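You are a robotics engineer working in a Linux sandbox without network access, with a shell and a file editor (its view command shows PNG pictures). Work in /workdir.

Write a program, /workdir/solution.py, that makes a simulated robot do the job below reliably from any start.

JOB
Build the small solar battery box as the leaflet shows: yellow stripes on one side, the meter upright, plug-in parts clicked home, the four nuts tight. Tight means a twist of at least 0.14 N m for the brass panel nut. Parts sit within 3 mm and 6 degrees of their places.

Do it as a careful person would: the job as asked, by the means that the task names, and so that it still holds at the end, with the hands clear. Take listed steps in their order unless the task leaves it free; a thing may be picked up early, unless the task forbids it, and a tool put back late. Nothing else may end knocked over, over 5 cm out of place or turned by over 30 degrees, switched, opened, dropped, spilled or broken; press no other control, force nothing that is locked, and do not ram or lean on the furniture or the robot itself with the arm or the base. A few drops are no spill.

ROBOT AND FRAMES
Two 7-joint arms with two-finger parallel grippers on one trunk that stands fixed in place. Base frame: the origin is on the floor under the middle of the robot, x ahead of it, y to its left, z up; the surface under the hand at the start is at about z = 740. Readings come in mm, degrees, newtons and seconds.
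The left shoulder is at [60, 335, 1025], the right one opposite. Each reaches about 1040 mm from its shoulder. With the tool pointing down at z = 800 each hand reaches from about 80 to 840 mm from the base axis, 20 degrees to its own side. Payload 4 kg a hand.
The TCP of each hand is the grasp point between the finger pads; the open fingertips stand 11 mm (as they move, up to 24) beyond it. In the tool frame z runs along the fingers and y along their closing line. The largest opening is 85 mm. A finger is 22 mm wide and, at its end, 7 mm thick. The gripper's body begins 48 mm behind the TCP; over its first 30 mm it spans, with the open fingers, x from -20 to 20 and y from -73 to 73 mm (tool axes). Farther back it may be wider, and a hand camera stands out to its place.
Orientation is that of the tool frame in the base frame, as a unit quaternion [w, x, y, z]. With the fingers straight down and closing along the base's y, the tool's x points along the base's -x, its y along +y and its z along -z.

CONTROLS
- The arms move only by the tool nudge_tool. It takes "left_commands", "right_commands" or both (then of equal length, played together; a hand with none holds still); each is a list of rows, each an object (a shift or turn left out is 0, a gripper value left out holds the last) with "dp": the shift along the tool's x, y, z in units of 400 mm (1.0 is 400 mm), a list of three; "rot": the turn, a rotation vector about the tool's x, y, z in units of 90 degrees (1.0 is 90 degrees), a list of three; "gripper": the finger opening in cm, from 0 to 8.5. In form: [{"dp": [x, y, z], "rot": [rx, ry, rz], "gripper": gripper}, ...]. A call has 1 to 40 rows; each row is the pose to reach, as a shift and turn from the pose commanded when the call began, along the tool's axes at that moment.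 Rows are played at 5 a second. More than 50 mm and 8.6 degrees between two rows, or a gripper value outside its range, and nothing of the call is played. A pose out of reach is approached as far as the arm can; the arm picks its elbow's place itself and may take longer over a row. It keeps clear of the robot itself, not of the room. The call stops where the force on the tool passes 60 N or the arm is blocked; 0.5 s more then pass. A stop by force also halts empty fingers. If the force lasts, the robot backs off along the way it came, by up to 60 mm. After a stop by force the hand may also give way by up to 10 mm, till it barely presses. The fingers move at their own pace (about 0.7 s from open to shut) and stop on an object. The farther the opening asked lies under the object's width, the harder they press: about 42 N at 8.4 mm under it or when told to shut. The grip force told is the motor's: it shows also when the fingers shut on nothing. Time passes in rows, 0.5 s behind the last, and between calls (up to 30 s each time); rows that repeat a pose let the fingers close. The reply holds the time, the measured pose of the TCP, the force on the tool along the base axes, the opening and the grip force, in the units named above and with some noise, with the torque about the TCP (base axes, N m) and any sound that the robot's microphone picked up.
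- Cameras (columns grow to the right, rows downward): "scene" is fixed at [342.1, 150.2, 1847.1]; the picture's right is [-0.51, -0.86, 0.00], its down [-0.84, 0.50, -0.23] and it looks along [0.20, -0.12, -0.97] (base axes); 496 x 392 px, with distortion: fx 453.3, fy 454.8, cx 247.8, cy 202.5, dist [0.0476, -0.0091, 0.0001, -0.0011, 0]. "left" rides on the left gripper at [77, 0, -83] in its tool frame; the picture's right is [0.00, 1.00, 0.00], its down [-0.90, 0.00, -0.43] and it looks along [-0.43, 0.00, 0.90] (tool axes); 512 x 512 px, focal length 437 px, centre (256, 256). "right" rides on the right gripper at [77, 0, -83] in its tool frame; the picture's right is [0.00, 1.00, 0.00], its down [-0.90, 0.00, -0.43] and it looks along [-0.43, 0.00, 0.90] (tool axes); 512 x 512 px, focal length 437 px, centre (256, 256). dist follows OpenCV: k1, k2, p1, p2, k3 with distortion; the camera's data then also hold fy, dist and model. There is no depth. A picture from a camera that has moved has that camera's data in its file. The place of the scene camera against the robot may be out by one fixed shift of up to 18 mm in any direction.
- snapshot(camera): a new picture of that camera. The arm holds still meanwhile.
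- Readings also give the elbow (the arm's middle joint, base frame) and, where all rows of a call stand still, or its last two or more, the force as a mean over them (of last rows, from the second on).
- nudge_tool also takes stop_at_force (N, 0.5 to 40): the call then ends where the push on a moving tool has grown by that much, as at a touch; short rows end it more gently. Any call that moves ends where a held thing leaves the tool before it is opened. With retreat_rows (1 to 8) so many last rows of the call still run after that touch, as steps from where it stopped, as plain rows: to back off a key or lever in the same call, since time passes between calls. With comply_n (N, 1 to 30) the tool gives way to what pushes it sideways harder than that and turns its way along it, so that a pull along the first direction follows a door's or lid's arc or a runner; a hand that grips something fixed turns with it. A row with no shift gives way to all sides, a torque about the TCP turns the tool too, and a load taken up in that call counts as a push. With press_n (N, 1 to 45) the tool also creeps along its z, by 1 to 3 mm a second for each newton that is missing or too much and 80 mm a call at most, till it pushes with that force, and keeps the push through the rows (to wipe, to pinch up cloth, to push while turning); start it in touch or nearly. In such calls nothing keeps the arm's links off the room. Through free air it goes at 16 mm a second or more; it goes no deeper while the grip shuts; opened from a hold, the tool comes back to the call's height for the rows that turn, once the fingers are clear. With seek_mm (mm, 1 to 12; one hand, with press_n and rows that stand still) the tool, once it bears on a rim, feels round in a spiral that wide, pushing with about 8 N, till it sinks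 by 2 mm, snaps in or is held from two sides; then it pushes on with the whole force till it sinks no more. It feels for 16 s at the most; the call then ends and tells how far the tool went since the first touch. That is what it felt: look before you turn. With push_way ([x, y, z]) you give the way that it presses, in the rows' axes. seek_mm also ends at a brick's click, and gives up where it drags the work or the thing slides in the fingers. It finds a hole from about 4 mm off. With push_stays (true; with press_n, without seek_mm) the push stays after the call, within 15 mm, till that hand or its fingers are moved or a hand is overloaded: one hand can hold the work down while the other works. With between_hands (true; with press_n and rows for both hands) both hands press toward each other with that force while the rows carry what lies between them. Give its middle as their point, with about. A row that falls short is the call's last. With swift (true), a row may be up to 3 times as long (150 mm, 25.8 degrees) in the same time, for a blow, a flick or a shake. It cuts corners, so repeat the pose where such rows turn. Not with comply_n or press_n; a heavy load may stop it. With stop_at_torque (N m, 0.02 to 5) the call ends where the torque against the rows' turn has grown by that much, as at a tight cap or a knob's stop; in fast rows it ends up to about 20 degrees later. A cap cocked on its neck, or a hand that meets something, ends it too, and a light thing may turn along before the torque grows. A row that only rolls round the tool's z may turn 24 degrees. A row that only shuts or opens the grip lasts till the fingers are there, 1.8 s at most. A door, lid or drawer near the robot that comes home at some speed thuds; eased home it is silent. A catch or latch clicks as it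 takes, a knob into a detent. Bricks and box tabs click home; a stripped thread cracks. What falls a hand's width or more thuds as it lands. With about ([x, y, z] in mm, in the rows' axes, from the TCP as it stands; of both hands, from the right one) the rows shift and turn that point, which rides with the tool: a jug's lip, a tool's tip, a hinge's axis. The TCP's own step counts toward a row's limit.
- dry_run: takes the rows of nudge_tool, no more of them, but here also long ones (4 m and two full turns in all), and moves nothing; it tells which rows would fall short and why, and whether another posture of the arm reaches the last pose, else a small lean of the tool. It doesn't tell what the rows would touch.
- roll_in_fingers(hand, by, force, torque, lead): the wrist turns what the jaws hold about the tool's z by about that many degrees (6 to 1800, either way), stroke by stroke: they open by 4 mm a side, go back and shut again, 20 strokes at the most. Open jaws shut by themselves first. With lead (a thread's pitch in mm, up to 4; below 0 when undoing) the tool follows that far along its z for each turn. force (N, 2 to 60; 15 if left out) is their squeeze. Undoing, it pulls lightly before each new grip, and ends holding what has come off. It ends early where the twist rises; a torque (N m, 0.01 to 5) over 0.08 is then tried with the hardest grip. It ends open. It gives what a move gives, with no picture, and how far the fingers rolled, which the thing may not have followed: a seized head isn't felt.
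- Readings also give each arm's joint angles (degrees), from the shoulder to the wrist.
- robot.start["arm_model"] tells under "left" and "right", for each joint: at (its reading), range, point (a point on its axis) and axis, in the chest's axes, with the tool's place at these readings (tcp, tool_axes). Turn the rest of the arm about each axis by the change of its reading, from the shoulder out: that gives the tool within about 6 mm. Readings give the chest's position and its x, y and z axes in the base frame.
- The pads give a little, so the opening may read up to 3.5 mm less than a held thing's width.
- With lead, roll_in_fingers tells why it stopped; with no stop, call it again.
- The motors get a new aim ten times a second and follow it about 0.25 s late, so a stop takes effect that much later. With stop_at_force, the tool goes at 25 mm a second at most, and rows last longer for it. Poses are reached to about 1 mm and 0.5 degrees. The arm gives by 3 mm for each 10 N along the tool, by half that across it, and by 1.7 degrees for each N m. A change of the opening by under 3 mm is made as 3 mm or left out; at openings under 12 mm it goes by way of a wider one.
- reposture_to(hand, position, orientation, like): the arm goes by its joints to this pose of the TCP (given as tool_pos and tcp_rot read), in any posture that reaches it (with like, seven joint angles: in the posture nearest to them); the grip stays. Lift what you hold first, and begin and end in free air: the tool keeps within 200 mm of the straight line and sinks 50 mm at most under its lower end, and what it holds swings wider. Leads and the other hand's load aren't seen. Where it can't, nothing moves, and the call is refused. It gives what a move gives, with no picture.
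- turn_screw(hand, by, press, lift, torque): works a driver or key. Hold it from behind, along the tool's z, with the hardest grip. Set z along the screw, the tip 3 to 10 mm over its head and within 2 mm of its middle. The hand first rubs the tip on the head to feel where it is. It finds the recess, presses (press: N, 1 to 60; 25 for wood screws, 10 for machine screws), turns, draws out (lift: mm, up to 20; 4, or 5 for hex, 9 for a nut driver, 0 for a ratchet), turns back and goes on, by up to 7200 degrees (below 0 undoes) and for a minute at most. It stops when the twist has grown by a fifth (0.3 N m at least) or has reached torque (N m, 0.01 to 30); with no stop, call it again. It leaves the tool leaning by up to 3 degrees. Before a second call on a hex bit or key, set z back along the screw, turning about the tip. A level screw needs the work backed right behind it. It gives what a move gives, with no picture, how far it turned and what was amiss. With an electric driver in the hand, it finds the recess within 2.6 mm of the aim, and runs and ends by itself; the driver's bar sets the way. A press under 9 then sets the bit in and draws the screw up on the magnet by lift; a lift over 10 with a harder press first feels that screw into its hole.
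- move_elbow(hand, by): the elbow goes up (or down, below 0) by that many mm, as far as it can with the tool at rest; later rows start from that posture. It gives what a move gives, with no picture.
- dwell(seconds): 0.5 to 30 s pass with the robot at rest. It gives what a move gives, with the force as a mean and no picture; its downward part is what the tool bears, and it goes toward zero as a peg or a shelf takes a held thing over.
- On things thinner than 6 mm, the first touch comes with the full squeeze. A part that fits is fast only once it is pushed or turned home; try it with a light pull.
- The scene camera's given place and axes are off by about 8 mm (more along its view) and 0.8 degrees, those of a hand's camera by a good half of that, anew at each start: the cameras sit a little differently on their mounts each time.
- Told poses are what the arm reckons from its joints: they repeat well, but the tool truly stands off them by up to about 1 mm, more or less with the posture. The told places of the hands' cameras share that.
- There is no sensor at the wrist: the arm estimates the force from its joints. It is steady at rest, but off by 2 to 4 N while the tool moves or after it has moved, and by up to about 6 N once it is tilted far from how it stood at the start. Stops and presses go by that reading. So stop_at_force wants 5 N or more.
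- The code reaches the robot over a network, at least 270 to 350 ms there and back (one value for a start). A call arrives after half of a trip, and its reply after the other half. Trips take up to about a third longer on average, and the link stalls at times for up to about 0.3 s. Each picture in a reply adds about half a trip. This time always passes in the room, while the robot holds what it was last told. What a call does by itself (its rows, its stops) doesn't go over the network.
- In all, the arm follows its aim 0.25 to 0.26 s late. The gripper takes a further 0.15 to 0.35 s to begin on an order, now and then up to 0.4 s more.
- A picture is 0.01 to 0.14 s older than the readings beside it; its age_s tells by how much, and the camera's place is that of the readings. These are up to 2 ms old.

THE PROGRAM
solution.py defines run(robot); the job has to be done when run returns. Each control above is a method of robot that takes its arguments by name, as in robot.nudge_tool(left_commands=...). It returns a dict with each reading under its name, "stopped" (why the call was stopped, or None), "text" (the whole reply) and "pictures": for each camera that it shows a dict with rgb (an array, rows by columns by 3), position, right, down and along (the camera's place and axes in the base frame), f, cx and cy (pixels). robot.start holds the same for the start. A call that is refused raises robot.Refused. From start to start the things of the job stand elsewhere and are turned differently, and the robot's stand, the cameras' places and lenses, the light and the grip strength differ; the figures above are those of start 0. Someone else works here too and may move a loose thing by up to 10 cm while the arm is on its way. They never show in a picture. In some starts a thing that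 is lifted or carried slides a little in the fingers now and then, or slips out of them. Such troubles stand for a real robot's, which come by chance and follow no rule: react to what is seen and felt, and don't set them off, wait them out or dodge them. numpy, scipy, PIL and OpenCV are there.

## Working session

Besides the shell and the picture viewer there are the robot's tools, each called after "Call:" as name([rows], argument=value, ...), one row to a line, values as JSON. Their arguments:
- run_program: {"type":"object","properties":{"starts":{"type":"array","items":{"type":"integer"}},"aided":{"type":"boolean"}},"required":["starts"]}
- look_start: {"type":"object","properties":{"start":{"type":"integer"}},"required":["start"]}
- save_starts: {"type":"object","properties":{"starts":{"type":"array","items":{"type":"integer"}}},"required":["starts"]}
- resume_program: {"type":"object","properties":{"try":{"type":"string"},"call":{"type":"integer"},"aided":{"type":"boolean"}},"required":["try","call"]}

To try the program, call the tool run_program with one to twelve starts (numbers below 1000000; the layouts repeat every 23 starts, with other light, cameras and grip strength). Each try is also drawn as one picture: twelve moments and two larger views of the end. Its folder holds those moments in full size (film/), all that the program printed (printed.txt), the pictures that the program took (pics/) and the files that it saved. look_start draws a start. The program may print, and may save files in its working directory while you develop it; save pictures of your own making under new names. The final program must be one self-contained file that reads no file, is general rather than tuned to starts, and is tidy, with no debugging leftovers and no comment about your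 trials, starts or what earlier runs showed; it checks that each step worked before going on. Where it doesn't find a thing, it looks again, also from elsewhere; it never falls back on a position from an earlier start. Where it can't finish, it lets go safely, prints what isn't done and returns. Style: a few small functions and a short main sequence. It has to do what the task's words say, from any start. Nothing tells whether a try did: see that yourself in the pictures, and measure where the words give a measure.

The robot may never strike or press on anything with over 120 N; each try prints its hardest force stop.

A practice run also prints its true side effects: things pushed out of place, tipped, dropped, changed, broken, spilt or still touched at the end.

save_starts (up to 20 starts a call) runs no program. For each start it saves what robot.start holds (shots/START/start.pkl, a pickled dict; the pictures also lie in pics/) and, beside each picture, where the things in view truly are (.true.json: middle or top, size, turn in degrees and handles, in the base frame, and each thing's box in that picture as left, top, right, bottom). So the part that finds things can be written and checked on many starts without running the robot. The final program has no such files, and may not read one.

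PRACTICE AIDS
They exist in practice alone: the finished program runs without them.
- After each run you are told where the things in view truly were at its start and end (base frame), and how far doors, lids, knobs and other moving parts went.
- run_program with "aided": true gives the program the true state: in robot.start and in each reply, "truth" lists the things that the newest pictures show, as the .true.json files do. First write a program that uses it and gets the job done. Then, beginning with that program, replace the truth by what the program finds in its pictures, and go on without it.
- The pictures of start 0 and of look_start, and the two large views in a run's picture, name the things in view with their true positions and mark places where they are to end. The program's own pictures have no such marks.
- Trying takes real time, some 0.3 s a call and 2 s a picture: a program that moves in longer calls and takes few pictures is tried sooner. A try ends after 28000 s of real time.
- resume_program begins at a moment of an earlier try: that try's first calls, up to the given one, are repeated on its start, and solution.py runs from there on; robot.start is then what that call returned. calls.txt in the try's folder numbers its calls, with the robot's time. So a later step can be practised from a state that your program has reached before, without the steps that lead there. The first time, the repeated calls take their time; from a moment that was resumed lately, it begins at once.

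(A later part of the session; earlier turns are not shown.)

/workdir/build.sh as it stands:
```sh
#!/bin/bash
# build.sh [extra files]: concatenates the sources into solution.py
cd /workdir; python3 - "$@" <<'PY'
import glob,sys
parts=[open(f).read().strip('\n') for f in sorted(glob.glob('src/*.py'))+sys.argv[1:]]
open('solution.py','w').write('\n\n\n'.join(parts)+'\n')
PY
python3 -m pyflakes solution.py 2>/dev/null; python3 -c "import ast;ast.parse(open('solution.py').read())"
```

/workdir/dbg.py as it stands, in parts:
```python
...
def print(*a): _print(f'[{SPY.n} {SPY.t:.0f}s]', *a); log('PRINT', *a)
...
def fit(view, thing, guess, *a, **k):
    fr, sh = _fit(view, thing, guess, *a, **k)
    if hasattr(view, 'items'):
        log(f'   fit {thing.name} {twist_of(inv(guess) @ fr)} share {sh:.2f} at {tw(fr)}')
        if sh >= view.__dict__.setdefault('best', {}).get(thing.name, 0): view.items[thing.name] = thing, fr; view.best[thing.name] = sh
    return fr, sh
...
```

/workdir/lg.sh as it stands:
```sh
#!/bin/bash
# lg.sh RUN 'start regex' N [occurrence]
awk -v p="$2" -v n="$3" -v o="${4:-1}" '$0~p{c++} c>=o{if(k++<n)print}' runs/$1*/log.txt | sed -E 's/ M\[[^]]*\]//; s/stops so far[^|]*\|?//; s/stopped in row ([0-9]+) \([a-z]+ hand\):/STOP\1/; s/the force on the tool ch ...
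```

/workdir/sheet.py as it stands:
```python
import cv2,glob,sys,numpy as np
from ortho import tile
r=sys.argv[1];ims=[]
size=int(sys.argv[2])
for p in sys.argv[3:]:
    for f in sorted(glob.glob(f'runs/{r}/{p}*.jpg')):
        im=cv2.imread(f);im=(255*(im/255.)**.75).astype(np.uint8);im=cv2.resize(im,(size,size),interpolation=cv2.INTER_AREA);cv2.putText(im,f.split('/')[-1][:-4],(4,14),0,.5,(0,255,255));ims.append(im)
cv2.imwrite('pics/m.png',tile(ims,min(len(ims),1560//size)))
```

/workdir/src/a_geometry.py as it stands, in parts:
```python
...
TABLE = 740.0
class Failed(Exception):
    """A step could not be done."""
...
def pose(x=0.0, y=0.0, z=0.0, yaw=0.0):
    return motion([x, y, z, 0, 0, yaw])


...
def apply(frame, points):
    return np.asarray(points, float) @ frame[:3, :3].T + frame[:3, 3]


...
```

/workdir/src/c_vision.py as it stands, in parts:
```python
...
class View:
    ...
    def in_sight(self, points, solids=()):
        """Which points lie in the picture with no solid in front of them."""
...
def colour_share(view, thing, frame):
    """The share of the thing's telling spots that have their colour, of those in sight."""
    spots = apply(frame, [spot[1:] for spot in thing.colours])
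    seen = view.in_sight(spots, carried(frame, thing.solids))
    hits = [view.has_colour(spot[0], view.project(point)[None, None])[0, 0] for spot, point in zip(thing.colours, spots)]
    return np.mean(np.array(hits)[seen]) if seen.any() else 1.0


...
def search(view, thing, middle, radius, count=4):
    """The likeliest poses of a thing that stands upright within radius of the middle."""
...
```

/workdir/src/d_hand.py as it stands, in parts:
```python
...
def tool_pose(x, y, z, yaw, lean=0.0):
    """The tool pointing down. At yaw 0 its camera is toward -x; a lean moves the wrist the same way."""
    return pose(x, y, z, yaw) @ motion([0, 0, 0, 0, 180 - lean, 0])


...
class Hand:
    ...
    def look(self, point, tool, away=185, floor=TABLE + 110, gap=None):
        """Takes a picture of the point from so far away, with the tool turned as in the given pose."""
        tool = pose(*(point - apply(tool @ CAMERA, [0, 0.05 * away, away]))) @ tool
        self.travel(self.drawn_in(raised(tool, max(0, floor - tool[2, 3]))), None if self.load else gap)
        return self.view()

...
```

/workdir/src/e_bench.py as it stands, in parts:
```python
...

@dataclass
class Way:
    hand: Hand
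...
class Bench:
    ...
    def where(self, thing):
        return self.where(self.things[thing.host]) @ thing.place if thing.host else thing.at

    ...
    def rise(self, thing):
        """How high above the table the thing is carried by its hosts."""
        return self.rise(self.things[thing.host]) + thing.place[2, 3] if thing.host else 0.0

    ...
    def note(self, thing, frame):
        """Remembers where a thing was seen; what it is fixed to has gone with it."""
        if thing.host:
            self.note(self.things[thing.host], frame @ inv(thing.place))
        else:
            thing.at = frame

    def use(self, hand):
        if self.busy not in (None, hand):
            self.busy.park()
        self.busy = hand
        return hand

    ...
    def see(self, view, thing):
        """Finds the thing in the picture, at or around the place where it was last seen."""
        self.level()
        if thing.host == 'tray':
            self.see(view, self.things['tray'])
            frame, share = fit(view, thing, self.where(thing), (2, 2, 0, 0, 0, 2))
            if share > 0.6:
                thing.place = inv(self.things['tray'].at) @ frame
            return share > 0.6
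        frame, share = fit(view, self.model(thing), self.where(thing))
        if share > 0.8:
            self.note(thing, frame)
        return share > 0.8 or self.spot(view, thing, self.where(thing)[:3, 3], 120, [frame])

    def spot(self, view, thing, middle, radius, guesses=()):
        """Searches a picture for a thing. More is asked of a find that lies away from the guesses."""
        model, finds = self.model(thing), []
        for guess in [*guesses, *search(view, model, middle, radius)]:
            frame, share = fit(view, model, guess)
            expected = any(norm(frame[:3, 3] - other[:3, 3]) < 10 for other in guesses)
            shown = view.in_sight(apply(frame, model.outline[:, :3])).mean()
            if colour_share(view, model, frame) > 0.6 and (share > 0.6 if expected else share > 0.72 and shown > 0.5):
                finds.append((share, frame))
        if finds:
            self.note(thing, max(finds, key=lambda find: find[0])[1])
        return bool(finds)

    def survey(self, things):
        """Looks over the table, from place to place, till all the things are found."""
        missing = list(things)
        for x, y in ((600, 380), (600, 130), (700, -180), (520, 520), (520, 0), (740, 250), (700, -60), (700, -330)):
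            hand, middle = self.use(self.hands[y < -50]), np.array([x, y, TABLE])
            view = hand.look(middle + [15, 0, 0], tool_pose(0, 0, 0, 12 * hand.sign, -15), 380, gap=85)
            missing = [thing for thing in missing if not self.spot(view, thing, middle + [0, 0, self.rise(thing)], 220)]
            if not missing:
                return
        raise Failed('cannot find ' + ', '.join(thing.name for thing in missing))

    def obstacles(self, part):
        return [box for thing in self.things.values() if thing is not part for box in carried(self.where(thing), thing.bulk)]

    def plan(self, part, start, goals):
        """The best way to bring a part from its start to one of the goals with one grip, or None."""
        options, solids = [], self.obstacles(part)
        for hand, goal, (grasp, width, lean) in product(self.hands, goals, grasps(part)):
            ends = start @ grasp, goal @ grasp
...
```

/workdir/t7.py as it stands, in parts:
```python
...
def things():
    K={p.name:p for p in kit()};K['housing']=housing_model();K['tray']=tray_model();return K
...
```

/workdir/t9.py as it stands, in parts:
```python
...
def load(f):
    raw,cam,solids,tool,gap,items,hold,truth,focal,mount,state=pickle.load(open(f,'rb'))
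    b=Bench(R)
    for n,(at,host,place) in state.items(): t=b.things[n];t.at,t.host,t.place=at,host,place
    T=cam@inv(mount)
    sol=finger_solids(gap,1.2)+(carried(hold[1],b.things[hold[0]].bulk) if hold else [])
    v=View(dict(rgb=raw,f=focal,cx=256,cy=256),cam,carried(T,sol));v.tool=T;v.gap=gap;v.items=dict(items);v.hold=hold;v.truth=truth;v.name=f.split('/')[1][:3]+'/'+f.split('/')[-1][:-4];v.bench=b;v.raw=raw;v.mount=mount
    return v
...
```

View /workdir/runs/019_start5/film.png

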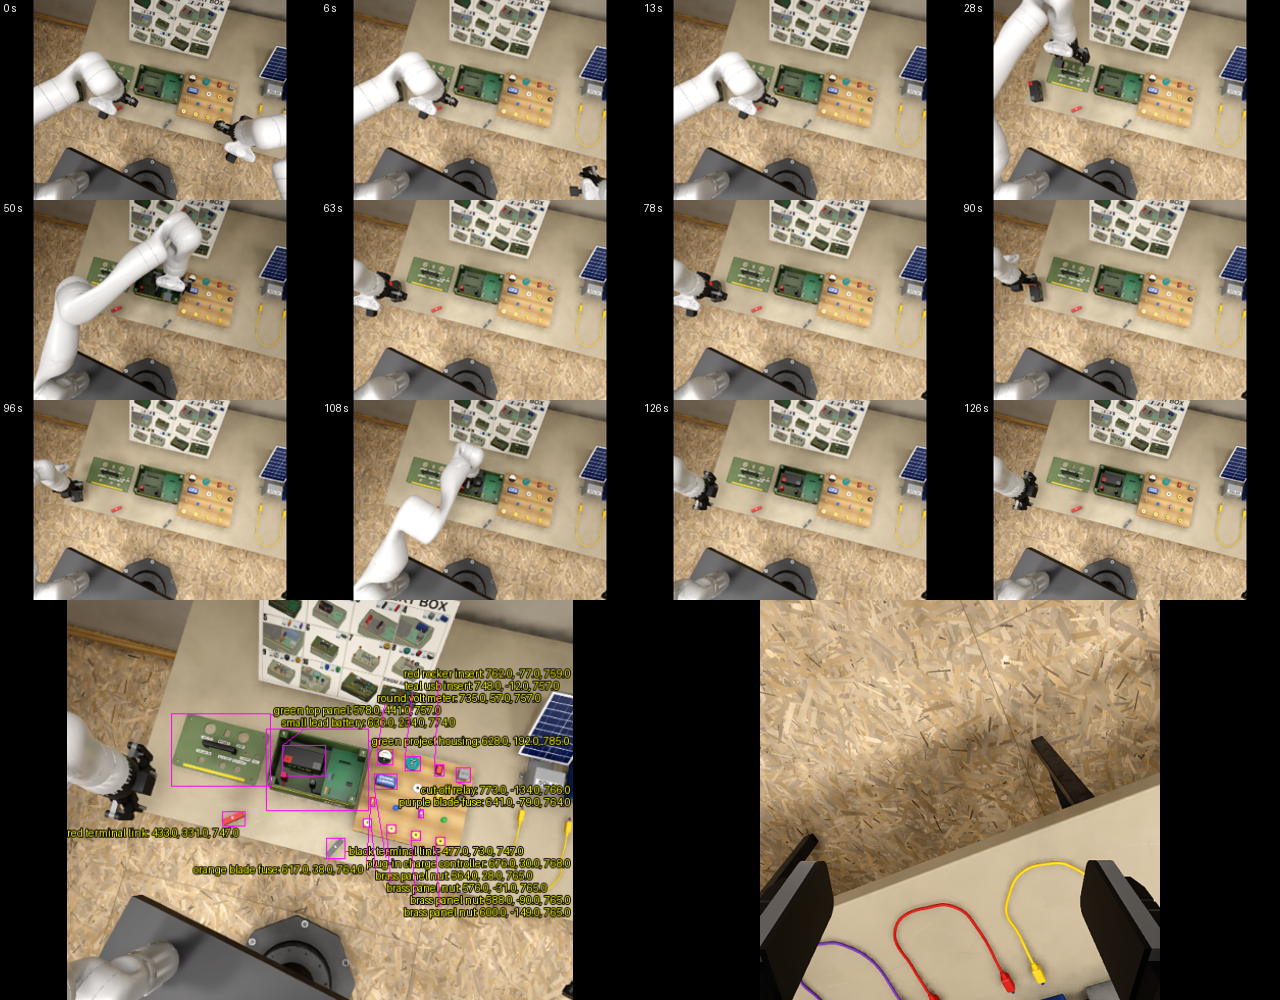

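```bash
cd /workdir && python3 - <<'E'
import re
s=open('src/e_bench.py').read()
a=s.index("        frame, share = fit(view, self.model(thing), self.where(thing))\n")
b=s.index("    def obstacles")
new='''        frame, share = fit(view, self.model(thing), self.where(thing))
        if share < 0.8:
            share, frame = self.spot(view, thing, self.where(thing)[:3, 3], 120, [frame])
            moved_away = norm(frame[:3, 3] - self.where(thing)[:3, 3]) > 10
            if share < (SURE if moved_away else 0.6):
                return False
        self.note(thing, frame)
        return True

    def spot(self, view, thing, middle, radius, guesses=()):
        """Searches a picture for a thing. Returns how well the best find fits, and its pose."""
        model, finds = self.model(thing), [(0.0, pose())]
        for guess in [*guesses, *search(view, model, middle, radius)]:
            frame, share = fit(view, model, guess)
            shown = view.in_sight(apply(frame, model.outline[:, :3])).mean()
            if colour_share(view, model, frame) > 0.6 and (shown > 0.5 or any(guess is other for other in guesses)):
                finds.append((share, frame))
        return max(finds, key=lambda find: find[0])

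    def survey(self, things):
        """Looks over the table, from place to place, till it is sure of all the things."""
        best = {thing: 0.74 for thing in things}
        for x, y in ((600, 380), (600, 130), (700, -180), (520, 520), (520, 0), (740, 250), (700, -60), (700, -330)):
            hand, middle = self.use(self.hands[y < -50]), np.array([x, y, TABLE])
            view = hand.look(middle + [15, 0, 0], tool_pose(0, 0, 0, 12 * hand.sign, -15), 380, gap=85)
            for thing in [thing for thing in things if best[thing] < SURE]:
                share, frame = self.spot(view, thing, middle + [0, 0, self.rise(thing)], 220)
                if share > best[thing]:
                    best[thing] = share
                    self.note(thing, frame)
            if min(best.values()) >= SURE:
                return
        if min(best.values()) == 0.74:
            raise Failed(f'cannot find the {min(best, key=best.get).name}')

'''
s=s[:a]+new+s[b:]
s=s.replace("@dataclass\nclass Way:","SURE = 0.85   # a share of edges that a mistaken find does not reach\n\n\n@dataclass\nclass Way:")
open('src/e_bench.py','w').write(s)
E
./build.sh dbg.py; cat t10.py | head -60
```

```text
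from t9 import *
import collections
D=collections.defaultdict(list)
for v in views('017_start5/0*','018_start2/0*'):
    for n in ('housing','panel','tray'):
        if n in v.items and (n!='panel' or v.bench.things[n].host) and v.bench.things['tray'].at is not None and (n!='housing' or not v.bench.things['panel'].host):
            m=v.bench.model(v.bench.things[n]);f,sh=fit(v,m,v.items[n])
            if sh<.55 or v.tool[2,3]>990: continue
            g,s2=fit(v,m,f,(5,5,2,0,0,5));h,s3=fit(v,m,g,(5,5,3,2,2,5))
            p=apply(v.camera,[0,0,185]);R_=v.tool[:3,:3]
            d=lambda a:(apply(a@inv(f),p)-p)@R_
            D[v.name[:3],tuple(v.mount[:3,3].round(0)),n].append(np.r_[sh,s2,s3,d(g),d(h),twist_of(h@inv(f))[3:]@R_])
for k,x in sorted(D.items()): x=np.array(x);print(k[0],k[1][0],k[2][:4],len(x),x.mean(0),'sd',x.std(0)[[3,5,6,8,9,10]])
```

Call:
run_program(starts=[5], aided=true)

```text
start 5: the program ran to its end; ended at 1488 s after 392 calls; force stops 0; side effects: none; picture: runs/020_start5/film.png
truly, at the start (base frame, mm): green project housing middle [628.0, 192.0, 785.0], turned -78.0 degrees; small lead battery middle [424.0, 544.0, 769.0], turned -143.0 degrees; green top panel middle [578.0, 441.0, 757.0], turned -79.0 degrees; red terminal link middle [433.0, 331.0, 747.0], turned -130.0 degrees; black terminal link middle [477.0, 73.0, 747.0], turned -107.0 degrees; plug-in charge controller middle [676.0, 30.0, 768.0], turned -79.0 degrees; cut-off relay middle [773.0, -134.0, 766.0], turned -79.0 degrees; purple blade fuse middle [641.0, -79.0, 764.0], turned -79.0 degrees; orange blade fuse middle [617.0, 38.0, 764.0], turned -79.0 degrees; brass panel nut middle [564.0, 28.0, 765.0], turned -79.0 degrees;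 brass panel nut middle [576.0, -31.0, 765.0], turned -79.0 degrees; brass panel nut middle [588.0, -90.0, 765.0], turned -79.0 degrees; brass panel nut middle [600.0, -149.0, 765.0], turned -79.0 degrees; round volt meter middle [735.0, 57.0, 757.0], turned -79.0 degrees; teal usb insert middle [748.0, -12.0, 757.0], turned -79.0 degrees; red rocker insert middle [762.0, -77.0, 759.0], turned -79.0 degrees
truly, at the end (base frame, mm): green project housing middle [565.0, 188.0, 785.0], turned -79.0 degrees; green top panel middle [566.0, 188.0, 833.0], turned -79.0 degrees; cut-off relay middle [567.0, 104.0, 778.0], turned -79.0 degrees; brass panel nut middle [602.0, 294.0, 827.0], turned -5.0 degrees; brass panel nut middle [490.0, 272.0, 827.0], turned -104.0 degrees; brass panel nut middle [640.0, 104.0, 827.0], turned -80.0 degrees; brass panel nut middle [528.0, 82.0, 827.0], turned -101.0 degrees; round volt meter middle [600.0, 237.0, 820.0], turned -79.0 degrees; teal usb insert middle [618.0, 151.0, 820.0], turned -79.0 degrees; red rocker insert middle [609.0, 193.0, 821.0], turned -79.0 degrees; yellow jack insert middle [518.0, 219.0, 820.0], turned -79.0 degrees; black jack insert middle [529.0, 164.0, 820.0], turned 11.0 degrees; white jack insert middle [537.0, 127.0, 820.0], turned -78.0 degrees; green pilot lens middle [582.0, 124.0, 821.0], turned 11.0 degrees; blue pilot lens middle [588.0, 97.0, 821.0], turned -79.0 degrees; yellow patch lead middle [654.0, -385.0, 743.0]
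[391 1483s] The battery box is built.
[392 1488s] real s 2394
```

```bash
cd /workdir && grep -E 'TAKE|PUT|ROLL|CONFIRM|PULL|PRINT|truth held' runs/020_start5/log.txt | sed -E 's/ +/ /g' | cut -c1-140; grep -E 'roll_' runs/020_start5/log.txt | sed -E 's/ +/ /g' | cut -c1-420
```

```text
TAKE battery left yaw 217 -> 282 lean 0 w 43
 truth held small lead battery [-1.2 0.77 -3.12] -0.4 0
PUT battery False [-0.63 -0.69 -0.24 -0.14 0.18 -0.27]
CONFIRM battery [ 0.12 -0.14 -0.16 0. 0. -0.31] 0.9761904761904762
TAKE black link left yaw 164 -> 192 lean 0 w 14
 truth held black terminal link [-1.08 1.23 0.59] -1.1 0
PUT black link True [ 0.25 -0.79 -0.89 -0.01 -0.11 0.13]
TAKE red link left yaw 140 -> 192 lean 0 w 14
 truth held red terminal link [ 0.26 0.89 -0.42] 0.4 0
PUT red link True [-0.92 0.55 -0.08 0.11 -0.01 0.16]
PULL (-12, -66) 39.311769299518666
TAKE relay right yaw -169 -> -169 lean 6 w 24
TAKE relay right yaw -79 -> -78 lean 0 w 24
 truth held cut-off relay [-1.72 0.26 4.73] 0.4 1
PUT relay True [-1.15 0.08 -0.76 -0.07 0.09 0.01]
TAKE controller left yaw 101 -> 101 lean 0 w 24
 truth held plug-in charge controller [1.03 0.15 4.55] -0.3 1
PUT controller True [ 0.45 0.55 0.28 0.23 -0.1 0.12]
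TAKE orange fuse left yaw 191 -> 191 lean 0 w 6
 truth held orange blade fuse [0.02 1.16 3.37] 0.2 1
PUT orange fuse True [0.68 1.1 0.15 0.24 0.09 0.25]
TAKE purple fuse left yaw 192 -> 191 lean 0 w 6
 truth held purple blade fuse [0.9 1.03 3.51] -0.4 0
PUT purple fuse True [ 0.33 0.59 0.5 0.01 0.11 -0.21]
TAKE panel left yaw 101 -> 101 lean 0 w 13
 truth held green top panel [-0.07 -0.16 1.17] 0.0 1
PUT panel False [ 0.53 0.36 0.37 -0.06 0.25 -0.14]
CONFIRM panel [0.01 0. 0.02 0. 0. 0. ] 0.9835294117647059
TAKE nut 1 left yaw 102 -> 191 lean 0 w 20
 truth held brass panel nut [0.27 0.55 0.24] -0.4 0
PUT nut 1 False [ 0.04 0.34 -0.62 0.08 -0.35 -0.45]
ROLL [ -1.01 -0.21 -1.49 0.32 0.16 -159.72] None ['stopped', 'text', 'fingers rolled', 'strokes', 'pictures']
ROLL [ -0.51 -0.41 -2.59 -1.46 -0.16 -159.37] None ['stopped', 'text', 'fingers rolled', 'strokes', 'pictures']
ROLL [ 0.59 1.79 -5.49 0.58 0.81 21.09] the grip shut on nothing ['stopped', 'text', 'fingers rolled', 'strokes', 'pictures']
CONFIRM nut 1 [-0.3 0.1 -0.35 0. 0. 0. ] 1.0
TAKE nut 2 right yaw -169 -> -169 lean 0 w 20
 truth held brass panel nut [-0.61 0.53 1.3 ] -0.4 0
PUT nut 2 False [ 0.25 0.25 -0.14 0.22 -0.14 0.19]
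ROLL [ -1.87 -0.03 -0.48 0.9 0.45 140.99] None ['stopped', 'text', 'fingers rolled', 'strokes', 'pictures']
ROLL [ -1.17 -0.83 0.52 0.75 1.35 141.2 ] None ['stopped', 'text', 'fingers rolled', 'strokes', 'pictures']
ROLL [ -1.17 -0.83 -0.48 -0.47 0.58 -34.08] the twist at the wrist rose to the torque asked for ['stopped', 'text', 'fingers rolled', 'strok
CONFIRM nut 2 [-0.13 -0.33 0.94 0. 0. -0. ] 0.975609756097561
TAKE nut 3 left yaw 191 -> 191 lean 0 w 20
 truth held brass panel nut [-0.6 1.56 0.1 ] -0.4 0
PUT nut 3 False [ 0.14 -0.56 -0.17 1.55 -0.61 -0.01]
ROLL [ -0.53 -0.71 -3.1 -0.16 -1.46 -159.83] None ['stopped', 'text', 'fingers rolled', 'strokes', 'pictures']
ROLL [ -0.53 -0.71 -3.2 0.81 -1.29 -159.01] None ['stopped', 'text', 'fingers rolled', 'strokes', 'pictures']
ROLL [ -0.23 -0.81 -6.1 -0.14 0.57 130.35] the grip shut on nothing ['stopped', 'text', 'fingers rolled', 'strokes', 'pictures']
CONFIRM nut 3 [-0.68 -0.51 0.09 0. 0. -0. ] 1.0
TAKE nut 4 left yaw 191 -> 191 lean 0 w 20
 truth held brass panel nut [0.96 0.57 0.05] -0.0 0
PUT nut 4 False [-0.21 -0.12 0.32 0.13 0.1 0.08]
ROLL [ -0.05 0.27 -1.45 -1.34 -0.15 -139.14] None ['stopped', 'text', 'fingers rolled', 'strokes', 'pictures']
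ROLL [ -1.15 -0.53 -3.15 -0.74 -1.04 -138.67] None ['stopped', 'text', 'fingers rolled', 'strokes', 'pictures']
ROLL [ -1.15 -0.53 -3.15 0.15 2.01 148.78] the twist at the wrist rose to the torque asked for ['stopped', 'text', 'fingers rolled', 'stroke
CONFIRM nut 4 [-0.22 0.07 1.18 0. 0. 0. ] 0.975609756097561
TAKE usb socket right yaw -169 -> -169 lean 9 w 35
 truth held teal usb insert [-1.21 1.04 9.16] -0.4 0
 truth held teal usb insert [-1.53 0.6 7.4 ] 0.4 0
PUT usb socket True [0.39 1.16 0.33 0.84 0.42 0.2 ]
CONFIRM usb socket [ 0.14 -0.75 -0.56 0. 0. 0.03] 0.75
TAKE rocker right yaw -168 -> -169 lean 12 w 17
 truth held red rocker insert [-3.78 1.23 9.68] -0.2 1
PUT rocker True [-0.21 1.42 0.08 0.73 0.4 -0.19]
CONFIRM rocker [-0.61 0.65 -2.14 0. 0. -0.56] 1.0
TAKE meter left yaw 191 -> 191 lean 3 w 37
 truth held round volt meter [0.21 0.66 6.49] 0.1 1
PUT meter True [ 0.04 0.64 0.72 0.58 0.11 -0.35]
CONFIRM meter [ 0.03 0.15 0.29 0. 0. -0.37] 1.0
TAKE white jack right yaw -168 -> -168 lean 0 w 22
 truth held brass panel nut [-28.71 43.42 53.83] -22.6 0
PUT white jack True [ 0.02 -0.71 -0.34 -0.13 -0.1 -0.05]
CONFIRM white jack [0.11 0.08 0.53 0. 0. 0. ] 1.0
TAKE black jack right yaw -169 -> -79 lean 0 w 22
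 truth held green top panel [ 4.76 39.37 46.68] -90.2 0
PUT black jack True [-0.46 -0.03 -0.39 0.16 -0.02 -0.09]
CONFIRM black jack [-0.01 0.26 0.52 0. 0. -0. ] 1.0
TAKE yellow jack right yaw -169 -> -169 lean 6 w 22
 truth held green top panel [29.02 41.11 52.24] -0.4 0
PUT yellow jack True [ 0.02 -0.35 -2. 0.36 0.3 -0.1 ]
CONFIRM yellow jack [-0. 0.31 0.97 0. 0. 0. ] 1.0
TAKE blue lamp right yaw -169 -> -169 lean 0 w 13
 truth held brass panel nut [40.79 2.99 56.14] -1.4 0
PUT blue lamp True [ 0.04 -0.17 -1.17 0.27 0.43 0.13]
CONFIRM blue lamp [-0.11 0.04 0.36 0. 0. 0. ] 0.9444444444444444
TAKE green lamp right yaw -169 -> -79 lean 0 w 13
 truth held green top panel [55. -4.54 47.46] -90.0 0
PUT green lamp True [ 0.62 -0.53 -0.85 -0.03 -0.32 -0.02]
CONFIRM green lamp [-0.25 -0.04 -0.11 0. 0. -0. ] 0.8333333333333334
PRINT The battery box is built.
PRINT real s 2394
 #179 t430.9 roll_ l n0 {'by': 1800, 'force': 15, 'torque': 0.2, 'lead': 0.8} [600.1, 294.6, 853.8] F[0.9, -0.4, 0.6] M[0.09, -0.04, 0.02] gap29.7 fingers rolled: 920.0 | strokes: 6
 #180 t502.6 roll_ l n0 {'by': 1800, 'force': 15, 'torque': 0.2, 'lead': 0.8} [600.6, 294.8, 854.9] F[-0.4, -0.8, 0.3] M[0.22, -0.17, 0.16] gap29.0 fingers rolled: 900.0 | strokes: 6
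 #181 t551.2 roll_ l n0 {'by': 1800, 'force': 15, 'torque': 0.2, 'lead': 0.8} [601.7, 292.6, 857.8] F[0.9, 1.7, 2.4] M[-0.24, 0.03, 0.13] gap0.0 fingers rolled: 360.0 | strokes: 3 | stopped: the grip shut on nothing
 #204 t647.7 roll_ r n0 {'by': 1800, 'force': 15, 'torque': 0.2, 'lead': 0.8} [525.9, 81.1, 853.3] F[-0.9, 0.2, 0.5] M[-0.01, -0.27, -0.08] gap29.7 fingers rolled: 860.0 | strokes: 6
 #205 t719.8 roll_ r n0 {'by': 1800, 'force': 15, 'torque': 0.2, 'lead': 0.8} [526.6, 81.9, 852.3] F[-0.7, 0.2, 1.6] M[-0.09, -0.14, 0.05] gap29.7 fingers rolled: 900.0 | strokes: 6
 #206 t771.0 roll_ r n0 {'by': 1800, 'force': 15, 'torque': 0.2, 'lead': 0.8} [526.6, 81.9, 853.3] F[-2.8, 0.6, 0.2] M[-0.17, -0.45, -0.07] gap29.0 fingers rolled: 415.0 | strokes: 5 | stopped: the twist at the wrist rose to the torque asked for
 #230 t878.6 roll_ l n0 {'by': 1800, 'force': 15, 'torque': 0.2, 'lead': 0.8} [638.3, 104.5, 855.1] F[-1.1, -0.3, 1.5] M[0.31, -0.2, 0.14] gap29.7 fingers rolled: 920.0 | strokes: 6
 #231 t956.9 roll_ l n0 {'by': 1800, 'force': 15, 'torque': 0.2, 'lead': 0.8} [638.3, 104.5, 855.2] F[0.0, -1.4, 1.2] M[0.45, 0.01, -0.02] gap29.7 fingers rolled: 900.0 | strokes: 6
 #232 t1004.4 roll_ l n0 {'by': 1800, 'force': 15, 'torque': 0.2, 'lead': 0.8} [638.6, 104.6, 858.1] F[1.1, -1.3, 1.3] M[0.2, 0.13, 0.03] gap0.0 fingers rolled: 321.0 | strokes: 3 | stopped: the grip shut on nothing
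 #254 t1102.5 roll_ l n0 {'by': 1800, 'force': 15, 'torque': 0.2, 'lead': 0.8} [489.6, 271.5, 853.7] F[-0.6, -0.5, 0.9] M[0.19, -0.12, -0.07] gap29.7 fingers rolled: 940.0 | strokes: 6
 #255 t1174.1 roll_ l n0 {'by': 1800, 'force': 15, 'torque': 0.2, 'lead': 0.8} [488.5, 272.3, 855.4] F[0.5, -0.9, 0.0] M[0.23, 0.06, 0.02] gap29.0 fingers rolled: 900.0 | strokes: 6
 #256 t1223.1 roll_ l n0 {'by': 1800, 'force': 15, 'torque': 0.2, 'lead': 0.8} [488.5, 272.3, 855.4] F[-0.7, -1.5, 0.8] M[0.38, -0.12, -0.08] gap30.0 fingers rolled: 322.0 | strokes: 4 | stopped: the twist at the wrist rose to the torque asked for
```

View /workdir/runs/020_start5/film.png

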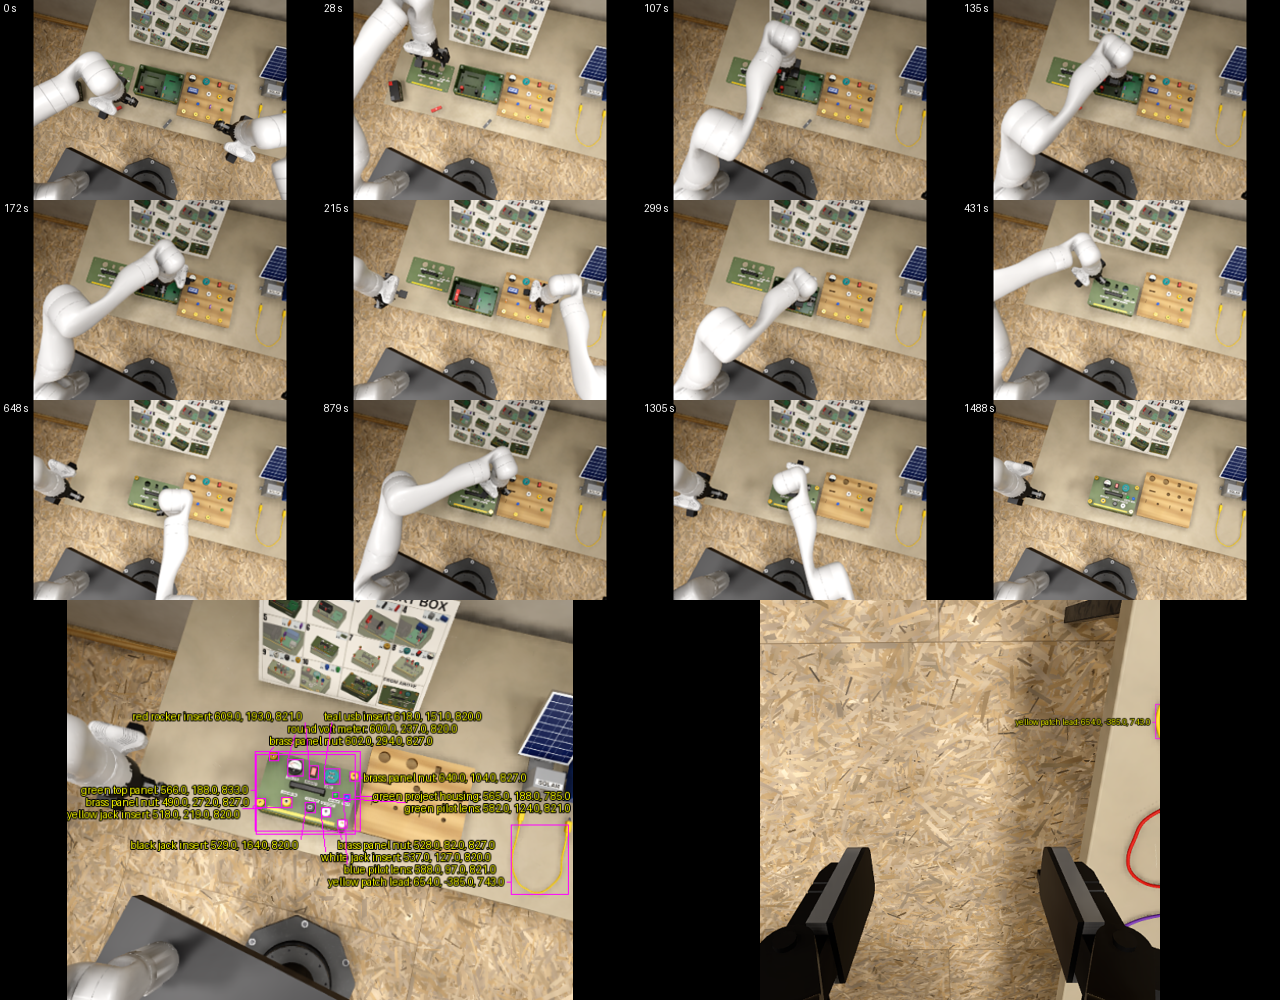

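```bash
cd /workdir && ls runs/020_start5 | grep -v -E '\.(pkl|jpg)$'; ls runs/020_start5/*.pkl | tail -3; python3 - <<'E'
import pickle,glob
f=sorted(glob.glob('runs/020_start5/*.pkl'))
for name in (f[-1],):
    d=pickle.load(open(name,'rb'))
    t=d[7]
    ts=t['things'] if isinstance(t,dict) else t
    if isinstance(t,dict): print(t.keys())
    for x in ts:
        if 'nut' in x['name'] or 'jack' in x['name'] or 'meter' in x['name']: print({k:v for k,v in x.items() if k!='box'})
E
tail -5 runs/020_start5/printed.txt | cut -c1-300; ./lg.sh 020 'TAKE usb' 75
```

```text
calls.txt
film
film.png
log.txt
pics
printed.txt
solution.py
runs/020_start5/070_green_lamp.pkl
runs/020_start5/071_green_lamp.pkl
runs/020_start5/072_green_lamp.pkl
{'name': 'brass panel nut', 'centre': [602.0, 294.0, 827.0], 'size': [20.0, 20.0, 14.0], 'yaw': -5.0, 'tilt': 0, 'foot_top_z': [820.0, 834.0]}
{'name': 'brass panel nut', 'centre': [490.0, 272.0, 827.0], 'size': [20.0, 20.0, 14.0], 'yaw': -104.0, 'tilt': 0, 'foot_top_z': [820.0, 834.0]}
{'name': 'brass panel nut', 'centre': [640.0, 104.0, 827.0], 'size': [20.0, 20.0, 14.0], 'yaw': -80.0, 'tilt': 0, 'foot_top_z': [820.0, 834.0]}
{'name': 'brass panel nut', 'centre': [528.0, 82.0, 827.0], 'size': [20.0, 20.0, 14.0], 'yaw': -101.0, 'tilt': 0, 'foot_top_z': [820.0, 834.0]}
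{'name': 'round volt meter', 'centre': [600.0, 237.0, 820.0], 'size': [37.0, 37.0, 23.0], 'yaw': -79.0, 'tilt': 0, 'foot_top_z': [808.0, 831.0]}
[391 1483s] The battery box is built.
[392 1488s] real s 2394
TAKE usb socket right yaw -169 -> -169 lean 9 w 35
 #261 t1233.2 l n7 [400.5, 450.3, 999.6] F[0.3, -1.5, -0.1] gap60.1 
 #262 t1238.1 r n16 [747.1, -11.4, 848.7] F[-2.2, 0.6, 1.0] gap47.2 
VIEW 046_usb_socket right call 263 [ 747.1 -11.4 848.7 -168.39 171.03]
 fit tray [1.98 0.17 0.83 0. 0. 0.05] share 1.00 at [582.38 -61.03 740.83 -78.5 0. ]
 fit usb socket [ 0.1 0.13 0. 0. 0. -0.03] share 0.98 at [749.06 -11.91 758.83 -78.53 0. ]
 #264 t1240.2 r n2 [745.3, -12.1, 801.1] F[-1.2, -0.1, 1.2] gap47.2 
 #265 t1241.7 r n1 {'saf': 10} [746.0, -12.3, 786.1] F[-2.8, 2.0, 1.4] gap47.2 
 #266 t1243.5 r n2 [745.7, -12.4, 785.5] F[-2.5, 1.8, 1.6] gap34.6 
 #267 t1245.0 r n3 [745.5, -12.5, 801.6] F[-2.5, 2.7, -1.4] gap34.6 
 #268 t1247.7 r n9 [615.2, 152.1, 905.4] F[-2.3, 2.0, 0.5] gap34.6 
VIEW 047_usb_socket right call 269 [ 615.2 152.1 905.4 -168.57 170.85]
 truth held teal usb insert [-1.21 1.04 9.16] -0.4 0
 fit panel [-0. -2.12 0.69 0. 0. -0.53] share 0.38 at [562.25 187.33 816.69 -79.16 0. ]
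 fit panel [-0.08 0.54 0.86 0. 0. 0.09] share 0.49 at [562.77 187.51 817.56 -79.07 0. ]
 fit panel [-1.93 1.7 0.64 0. 0. 0.04] share 0.38 at [562.63 186.97 816.64 -78.82 0. ]
 fit panel [-0.87 0.97 0.11 0. 0. 0.72] share 0.30 at [556.26 194.67 816.11 -86.12 0. ]
 fit panel [-1.41 -0.58 0.04 0. 0. -0.53] share 0.21 at [589.19 165.48 816.04 101.16 0. ]
 fit panel [ 2.98 -0.8 0.12 0. 0. 1.66] share 0.36 at [549.55 172.67 816.12 -69.23 0. ]
 #270 t1254.0 r n17 [400.2, -450.3, 1001.2] F[-2.1, 2.4, 0.0] gap34.6 
 #271 t1260.3 l n25 [581.1, 372.7, 1009.7] F[-3.6, -0.3, 0.5] gap84.8 
VIEW 048_usb_socket left call 272 [ 581.1 372.7 1009.7 12.02 165.11]
 fit panel [ 0.64 0.78 -0.03 0. 0. 0.38] share 0.96 at [564.89 187.52 815.97 -78.48 0. ]
 fit panel [-0.42 -0.23 -0.21 0. 0. -0.28] share 0.43 at [564.31 187.64 815.79 101.41 0. ]
 fit panel [ 0.05 0.02 -0.03 0. 0. -1.09] share 0.37 at [576.04 199.96 815.97 -69.98 0. ]
 fit panel [-1.05 2.33 0.05 0. 0. -0.36] share 0.41 at [577.86 183.75 816.05 -71.24 0. ]
 #273 t1266.0 l n8 [579.7, 122.6, 1011.2] F[-0.2, -0.5, 0.6] gap84.8 
VIEW 049_usb_socket left call 274 [ 579.7 122.6 1011.2 11.82 164.97]
 fit panel [-0.26 0.92 -0.25 0. 0. 0.24] share 0.92 at [564.85 187.44 815.75 -78.62 0. ]
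 fit panel [-0.4 -0.94 0.03 0. 0. -0.44] share 0.25 at [577. 180.83 816.03 103.25 0. ]
 fit panel [ 3.81 -0.19 0.14 0. 0. -1.15] share 0.23 at [568.07 192.34 816.14 -72.04 0. ]
 fit panel [-0.75 -0. 0.08 0. 0. -0.73] share 0.24 at [566.7 175.69 816.08 -67.63 0. ]
 #275 t1272.4 l n11 [399.8, 450.4, 1000.1] F[0.7, -1.6, -0.6] gap84.8 
 #276 t1277.0 r n17 [615.8, 150.9, 902.7] F[-1.6, -0.6, -1.7] gap34.6 
VIEW 050_usb_socket right call 277 [ 615.8 150.9 902.7 -168.37 170.77]
 truth held teal usb insert [-1.53 0.6 7.4 ] 0.4 0
 fit panel [-0.51 -0.48 0.66 0. 0. -0.38] share 0.93 at [564.28 187.84 816.66 -79. 0. ]
 fit usb socket [ 0.1 0.01 0.84 0.08 0.04 -0.01] share 0.80 at [619.25 151.55 876.89 -78.38 0.35]
 fit usb socket [ 0.08 -0.01 3.72 0.12 0.03 -0. ] share 0.76 at [619.21 151.56 876.77 -78.37 0.37]
 fit usb socket [-0.04 -0. 0.42 -0. -0.03 -0. ] share 0.24 at [619.2 151.69 870.47 -78.37 0.24]
 fit usb socket [-0.01 -0.02 2.03 0.01 -0.01 -0.01] share 0.30 at [619.19 151.65 869.07 -78.37 0.26]
 #278 t1279.1 r n2 [612.3, 150.3, 869.1] F[-1.4, 1.1, -0.1] gap34.6 
 #279 t1281.2 r n6 {'saf': 7} [614.0, 150.5, 848.9] F[-3.1, 1.7, 3.7] gap34.6 
 #280 t1283.2 r n6 {'press_n': 25} [613.8, 150.0, 847.6] F[-9.5, -5.5, 24.8] gap34.6 heard: snap
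PUT usb socket True [0.39 1.16 0.33 0.84 0.42 0.2 ]
 #281 t1285.8 r n2 [613.8, 150.0, 847.7] F[-2.1, 3.0, 0.8] gap40.3 
 #282 t1287.0 r n1 [614.0, 150.3, 866.3] F[-2.2, 2.2, 1.2] gap40.3 
 #283 t1288.2 r n2 [614.0, 150.7, 913.3] F[-2.0, 1.2, 0.2] gap60.4 
VIEW 051_usb_socket right call 284 [ 614. 150.7 913.3 -168.82 170.99]
 fit panel [0.5 0.3 0.78 0. 0. 0.1 ] share 0.87 at [564.67 187.41 816.78 -78.9 0. ]
 fit usb socket [ 0.14 -0.75 -0.56 0. 0. 0.03] share 0.75 at [615.99 150.47 820.22 -78.87 0. ]
CONFIRM usb socket [ 0.14 -0.75 -0.56 0. 0. 0.03] 0.75
TAKE rocker right yaw -168 -> -169 lean 12 w 17
 #285 t1291.6 r n9 [757.0, -79.2, 853.1] F[-3.4, 1.4, 0.4] gap29.0 
VIEW 052_rocker right call 286 [ 757. -79.2 853.1 -168.7 168.12]
 fit tray [-0.83 0.41 0.84 0. 0. -0.37] share 0.85 at [582.61 -60.13 740.84 -78.86 0. ]
 fit rocker [-0.03 0.14 0. 0. 0. 0.16] share 0.87 at [762.53 -77.68 758.84 -78.7 0. ]
 #287 t1293.8 r n2 [757.1, -78.7, 804.4] F[-2.0, 1.4, 1.1] gap29.0 
 #288 t1295.3 r n1 {'saf': 10} [757.3, -78.7, 786.8] F[-3.3, 2.4, 2.2] gap29.0 
 #289 t1297.0 r n2 [757.5, -78.7, 787.1] F[-3.2, 2.2, 2.9] gap16.8 
 #290 t1298.5 r n3 [757.1, -78.7, 802.8] F[-2.0, 2.6, -2.5] gap16.8 
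 #291 t1301.5 r n11 [602.2, 192.4, 906.5] F[-2.0, 0.3, 1.7] gap16.8 
VIEW 053_rocker right call 292 [ 602.2 192.4 906.5 -168.78 167.63]
 truth held red rocker insert [-3.78 1.23 9.68] -0.2 1
 fit panel [ 0.36 -0.75 0.53 0. 0. -0.04] share 0.60 at [564.01 186.92 816.53 -78.94 0. ]
 fit panel [-0.17 0.28 0.6 0. 0. 0.02] share 0.61 at [564.25 187.14 817.13 -78.91 0. ]
 fit panel [ 0.41 -0.73 0.53 0. 0. 1.91] share 0.59 at [564.02 186.89 816.53 -78.94 0. ]
 fit panel [ 1.03 0.21 -0.04 0. 0. 1.49] share 0.21 at [582.29 188.39 815.96 101.18 0. ]
 fit panel [-2.54 -0.8 0.22 0. 0. -0.91] share 0.43 at [560.08 180.55 816.22 -71.79 0. ]
 fit panel [3.16 0.25 0.11 0. 0. 1. ] share 0.33 at [570.88 196.25 816.11 -89.82 0. ]
 fit rocker [-0. 0. 0. 0. -0. 0.] share 0.00 at [607.39 193.52 878.27 -78.78 0.4 ]
 fit rocker [-0. 0. 0. 0. -0. 0.] share 0.00 at [607.39 193.52 875.27 -78.78 0.4 ]
 fit rocker [ 0. 0. 0. 0. -0. 0.] share 0.00 at [607.39 193.52 872.27 -78.78 0.4 ]
 fit rocker [-0. 0. -0. 0. -0. 0.] share 0.00 at [607.39 193.52 869.27 -78.78 0.4 ]
 #293 t1305.1 r n2 [603.3, 190.3, 868.5] F[-1.6, 0.8, -0.5] gap16.8 
```

```bash
cd /workdir && cat t9.py; python3 sheet.py 020 640 '047*.jpg' '050*.jpg' '053*.jpg' '072*.jpg'; grep -E 'VIEW|fit (panel|housing|tray)' runs/020_start5/log.txt | awk '/VIEW/{v=$2" "$3; n=0; next} {if(n++==0) print v, $2, $(NF-7), $(NF-6)}' | tr '\n' ';' | sed -E 's/share //g; s/ at//g' | cut -c1-2600
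```

```text
import pickle,glob,time,json,sys
for f in sorted(glob.glob('/workdir/src/[a-f]_*.py')): exec(open(f).read())
np.set_printoptions(precision=2,suppress=True,linewidth=170)
class R: start=pickle.load(open('shots/0/start.pkl','rb'))
def load(f):
    raw,cam,solids,tool,gap,items,hold,truth,focal,mount,state=pickle.load(open(f,'rb'))
    b=Bench(R)
    for n,(at,host,place) in state.items(): t=b.things[n];t.at,t.host,t.place=at,host,place
    T=cam@inv(mount)
    sol=finger_solids(gap,1.2)+(carried(hold[1],b.things[hold[0]].bulk) if hold else [])
    v=View(dict(rgb=raw,f=focal,cx=256,cy=256),cam,carried(T,sol));v.tool=T;v.gap=gap;v.items=dict(items);v.hold=hold;v.truth=truth;v.name=f.split('/')[1][:3]+'/'+f.split('/')[-1][:-4];v.bench=b;v.raw=raw;v.mount=mount
    return v
def views(*pats): return [load(f) for p in pats for f in sorted(glob.glob(f'runs/{p}.pkl'))]
def overlay(view,items,s=1,gain=1.3):
    im=cv2.resize((255*(np.clip(view.image,0,255)/255.)**(1/gain)).astype(np.uint8),None,fx=s,fy=s,interpolation=cv2.INTER_CUBIC)
    for th,fr in items:
        o=moved(fr,th.outline);o=o[view.shown(o,carried(fr,th.solids))]
        fo,ac,w=view.edges(o,1.5);ok=(abs(((view.project(o[:,:3])-fo)*ac).sum(1))<1.2)&(w>.1)
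        for u,k in zip((view.project(o[:,:3])+.5)*s-.5,ok): cv2.circle(im,tuple(np.round(u).astype(int)),1,(0,255,0) if k else (255,0,255),-1)
    cv2.putText(im,view.name,(4,14),0,.5,(255,255,0));return im
from ortho import save,tile
001_ left housing 0.38;002_ left housing 0.99;003_ right tray 0.96;007_battery left housing 0.97;008_battery left housing 0.86;011_black_link left housing 0.89;014_red_link left housing 0.88;015_red_link left housing 0.93;016_relay right tray 0.95;017_relay right tray 0.88;018_relay right housing 0.85;019_controller left tray 0.95;020_controller left housing 0.86;021_orange_fuse left tray 0.97;022_orange_fuse left housing 0.89;023_purple_fuse left tray 0.98;024_purple_fuse left housing 0.86;025_purple_fuse left housing 0.78;026_panel left panel 1.00;027_panel left panel 0.94;028_panel left panel 0.99;029_panel left panel 0.98;030_nut_1 left tray 0.95;031_nut_1 left panel 0.95;032_nut_1 left panel 0.96;033_nut_1 left panel 0.98;034_nut_2 right tray 0.94;035_nut_2 right panel 0.97;036_nut_2 right panel 0.88;037_nut_2 right panel 0.91;038_nut_3 left tray 0.96;039_nut_3 left panel 0.84;040_nut_3 left panel 0.88;041_nut_3 left panel 0.89;042_nut_4 left tray 0.97;043_nut_4 left panel 0.99;044_nut_4 left panel 0.90;045_nut_4 left panel 0.94;046_usb_socket right tray 1.00;047_usb_socket right panel 0.38;048_usb_socket left panel 0.96;049_usb_socket left panel 0.92;050_usb_socket right panel 0.93;051_usb_socket right panel 0.87;052_rocker right tray 0.85;053_rocker right panel 0.60;054_rocker right panel 0.84;055_meter left tray 0.99;056_meter left panel 0.97;057_meter left panel 0.97;058_white_jack right tray 0.81;059_white_jack right panel 0.92;060_white_jack right panel 0.94;061_black_jack right tray 0.90;062_black_jack right panel 0.89;063_black_jack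 right panel 0.92;064_yellow_jack right tray 0.78;065_yellow_jack right panel 0.92;066_yellow_jack right panel 0.97;067_blue_lamp right tray 0.82;068_blue_lamp right panel 0.88;069_blue_lamp right panel 0.87;070_green_lamp right tray 0.91;071_green_lamp right panel 0.88;072_green_lamp right panel 0.95;Traceback (most recent call last):
  File "/workdir/sheet.py", line 8, in <module>
    cv2.imwrite('pics/m.png',tile(ims,min(len(ims),1560//size)))
                             ~~~~^^^^^^^^^^^^^^^^^^^^^^^^^^^^^^
  File "/workdir/ortho.py", line 24, in tile
    h=max(i.shape[0] for i in ims);w=max(i.shape[1] for i in ims);rows=(len(ims)+n-1)//n
ValueError: max() iterable argument is empty
```

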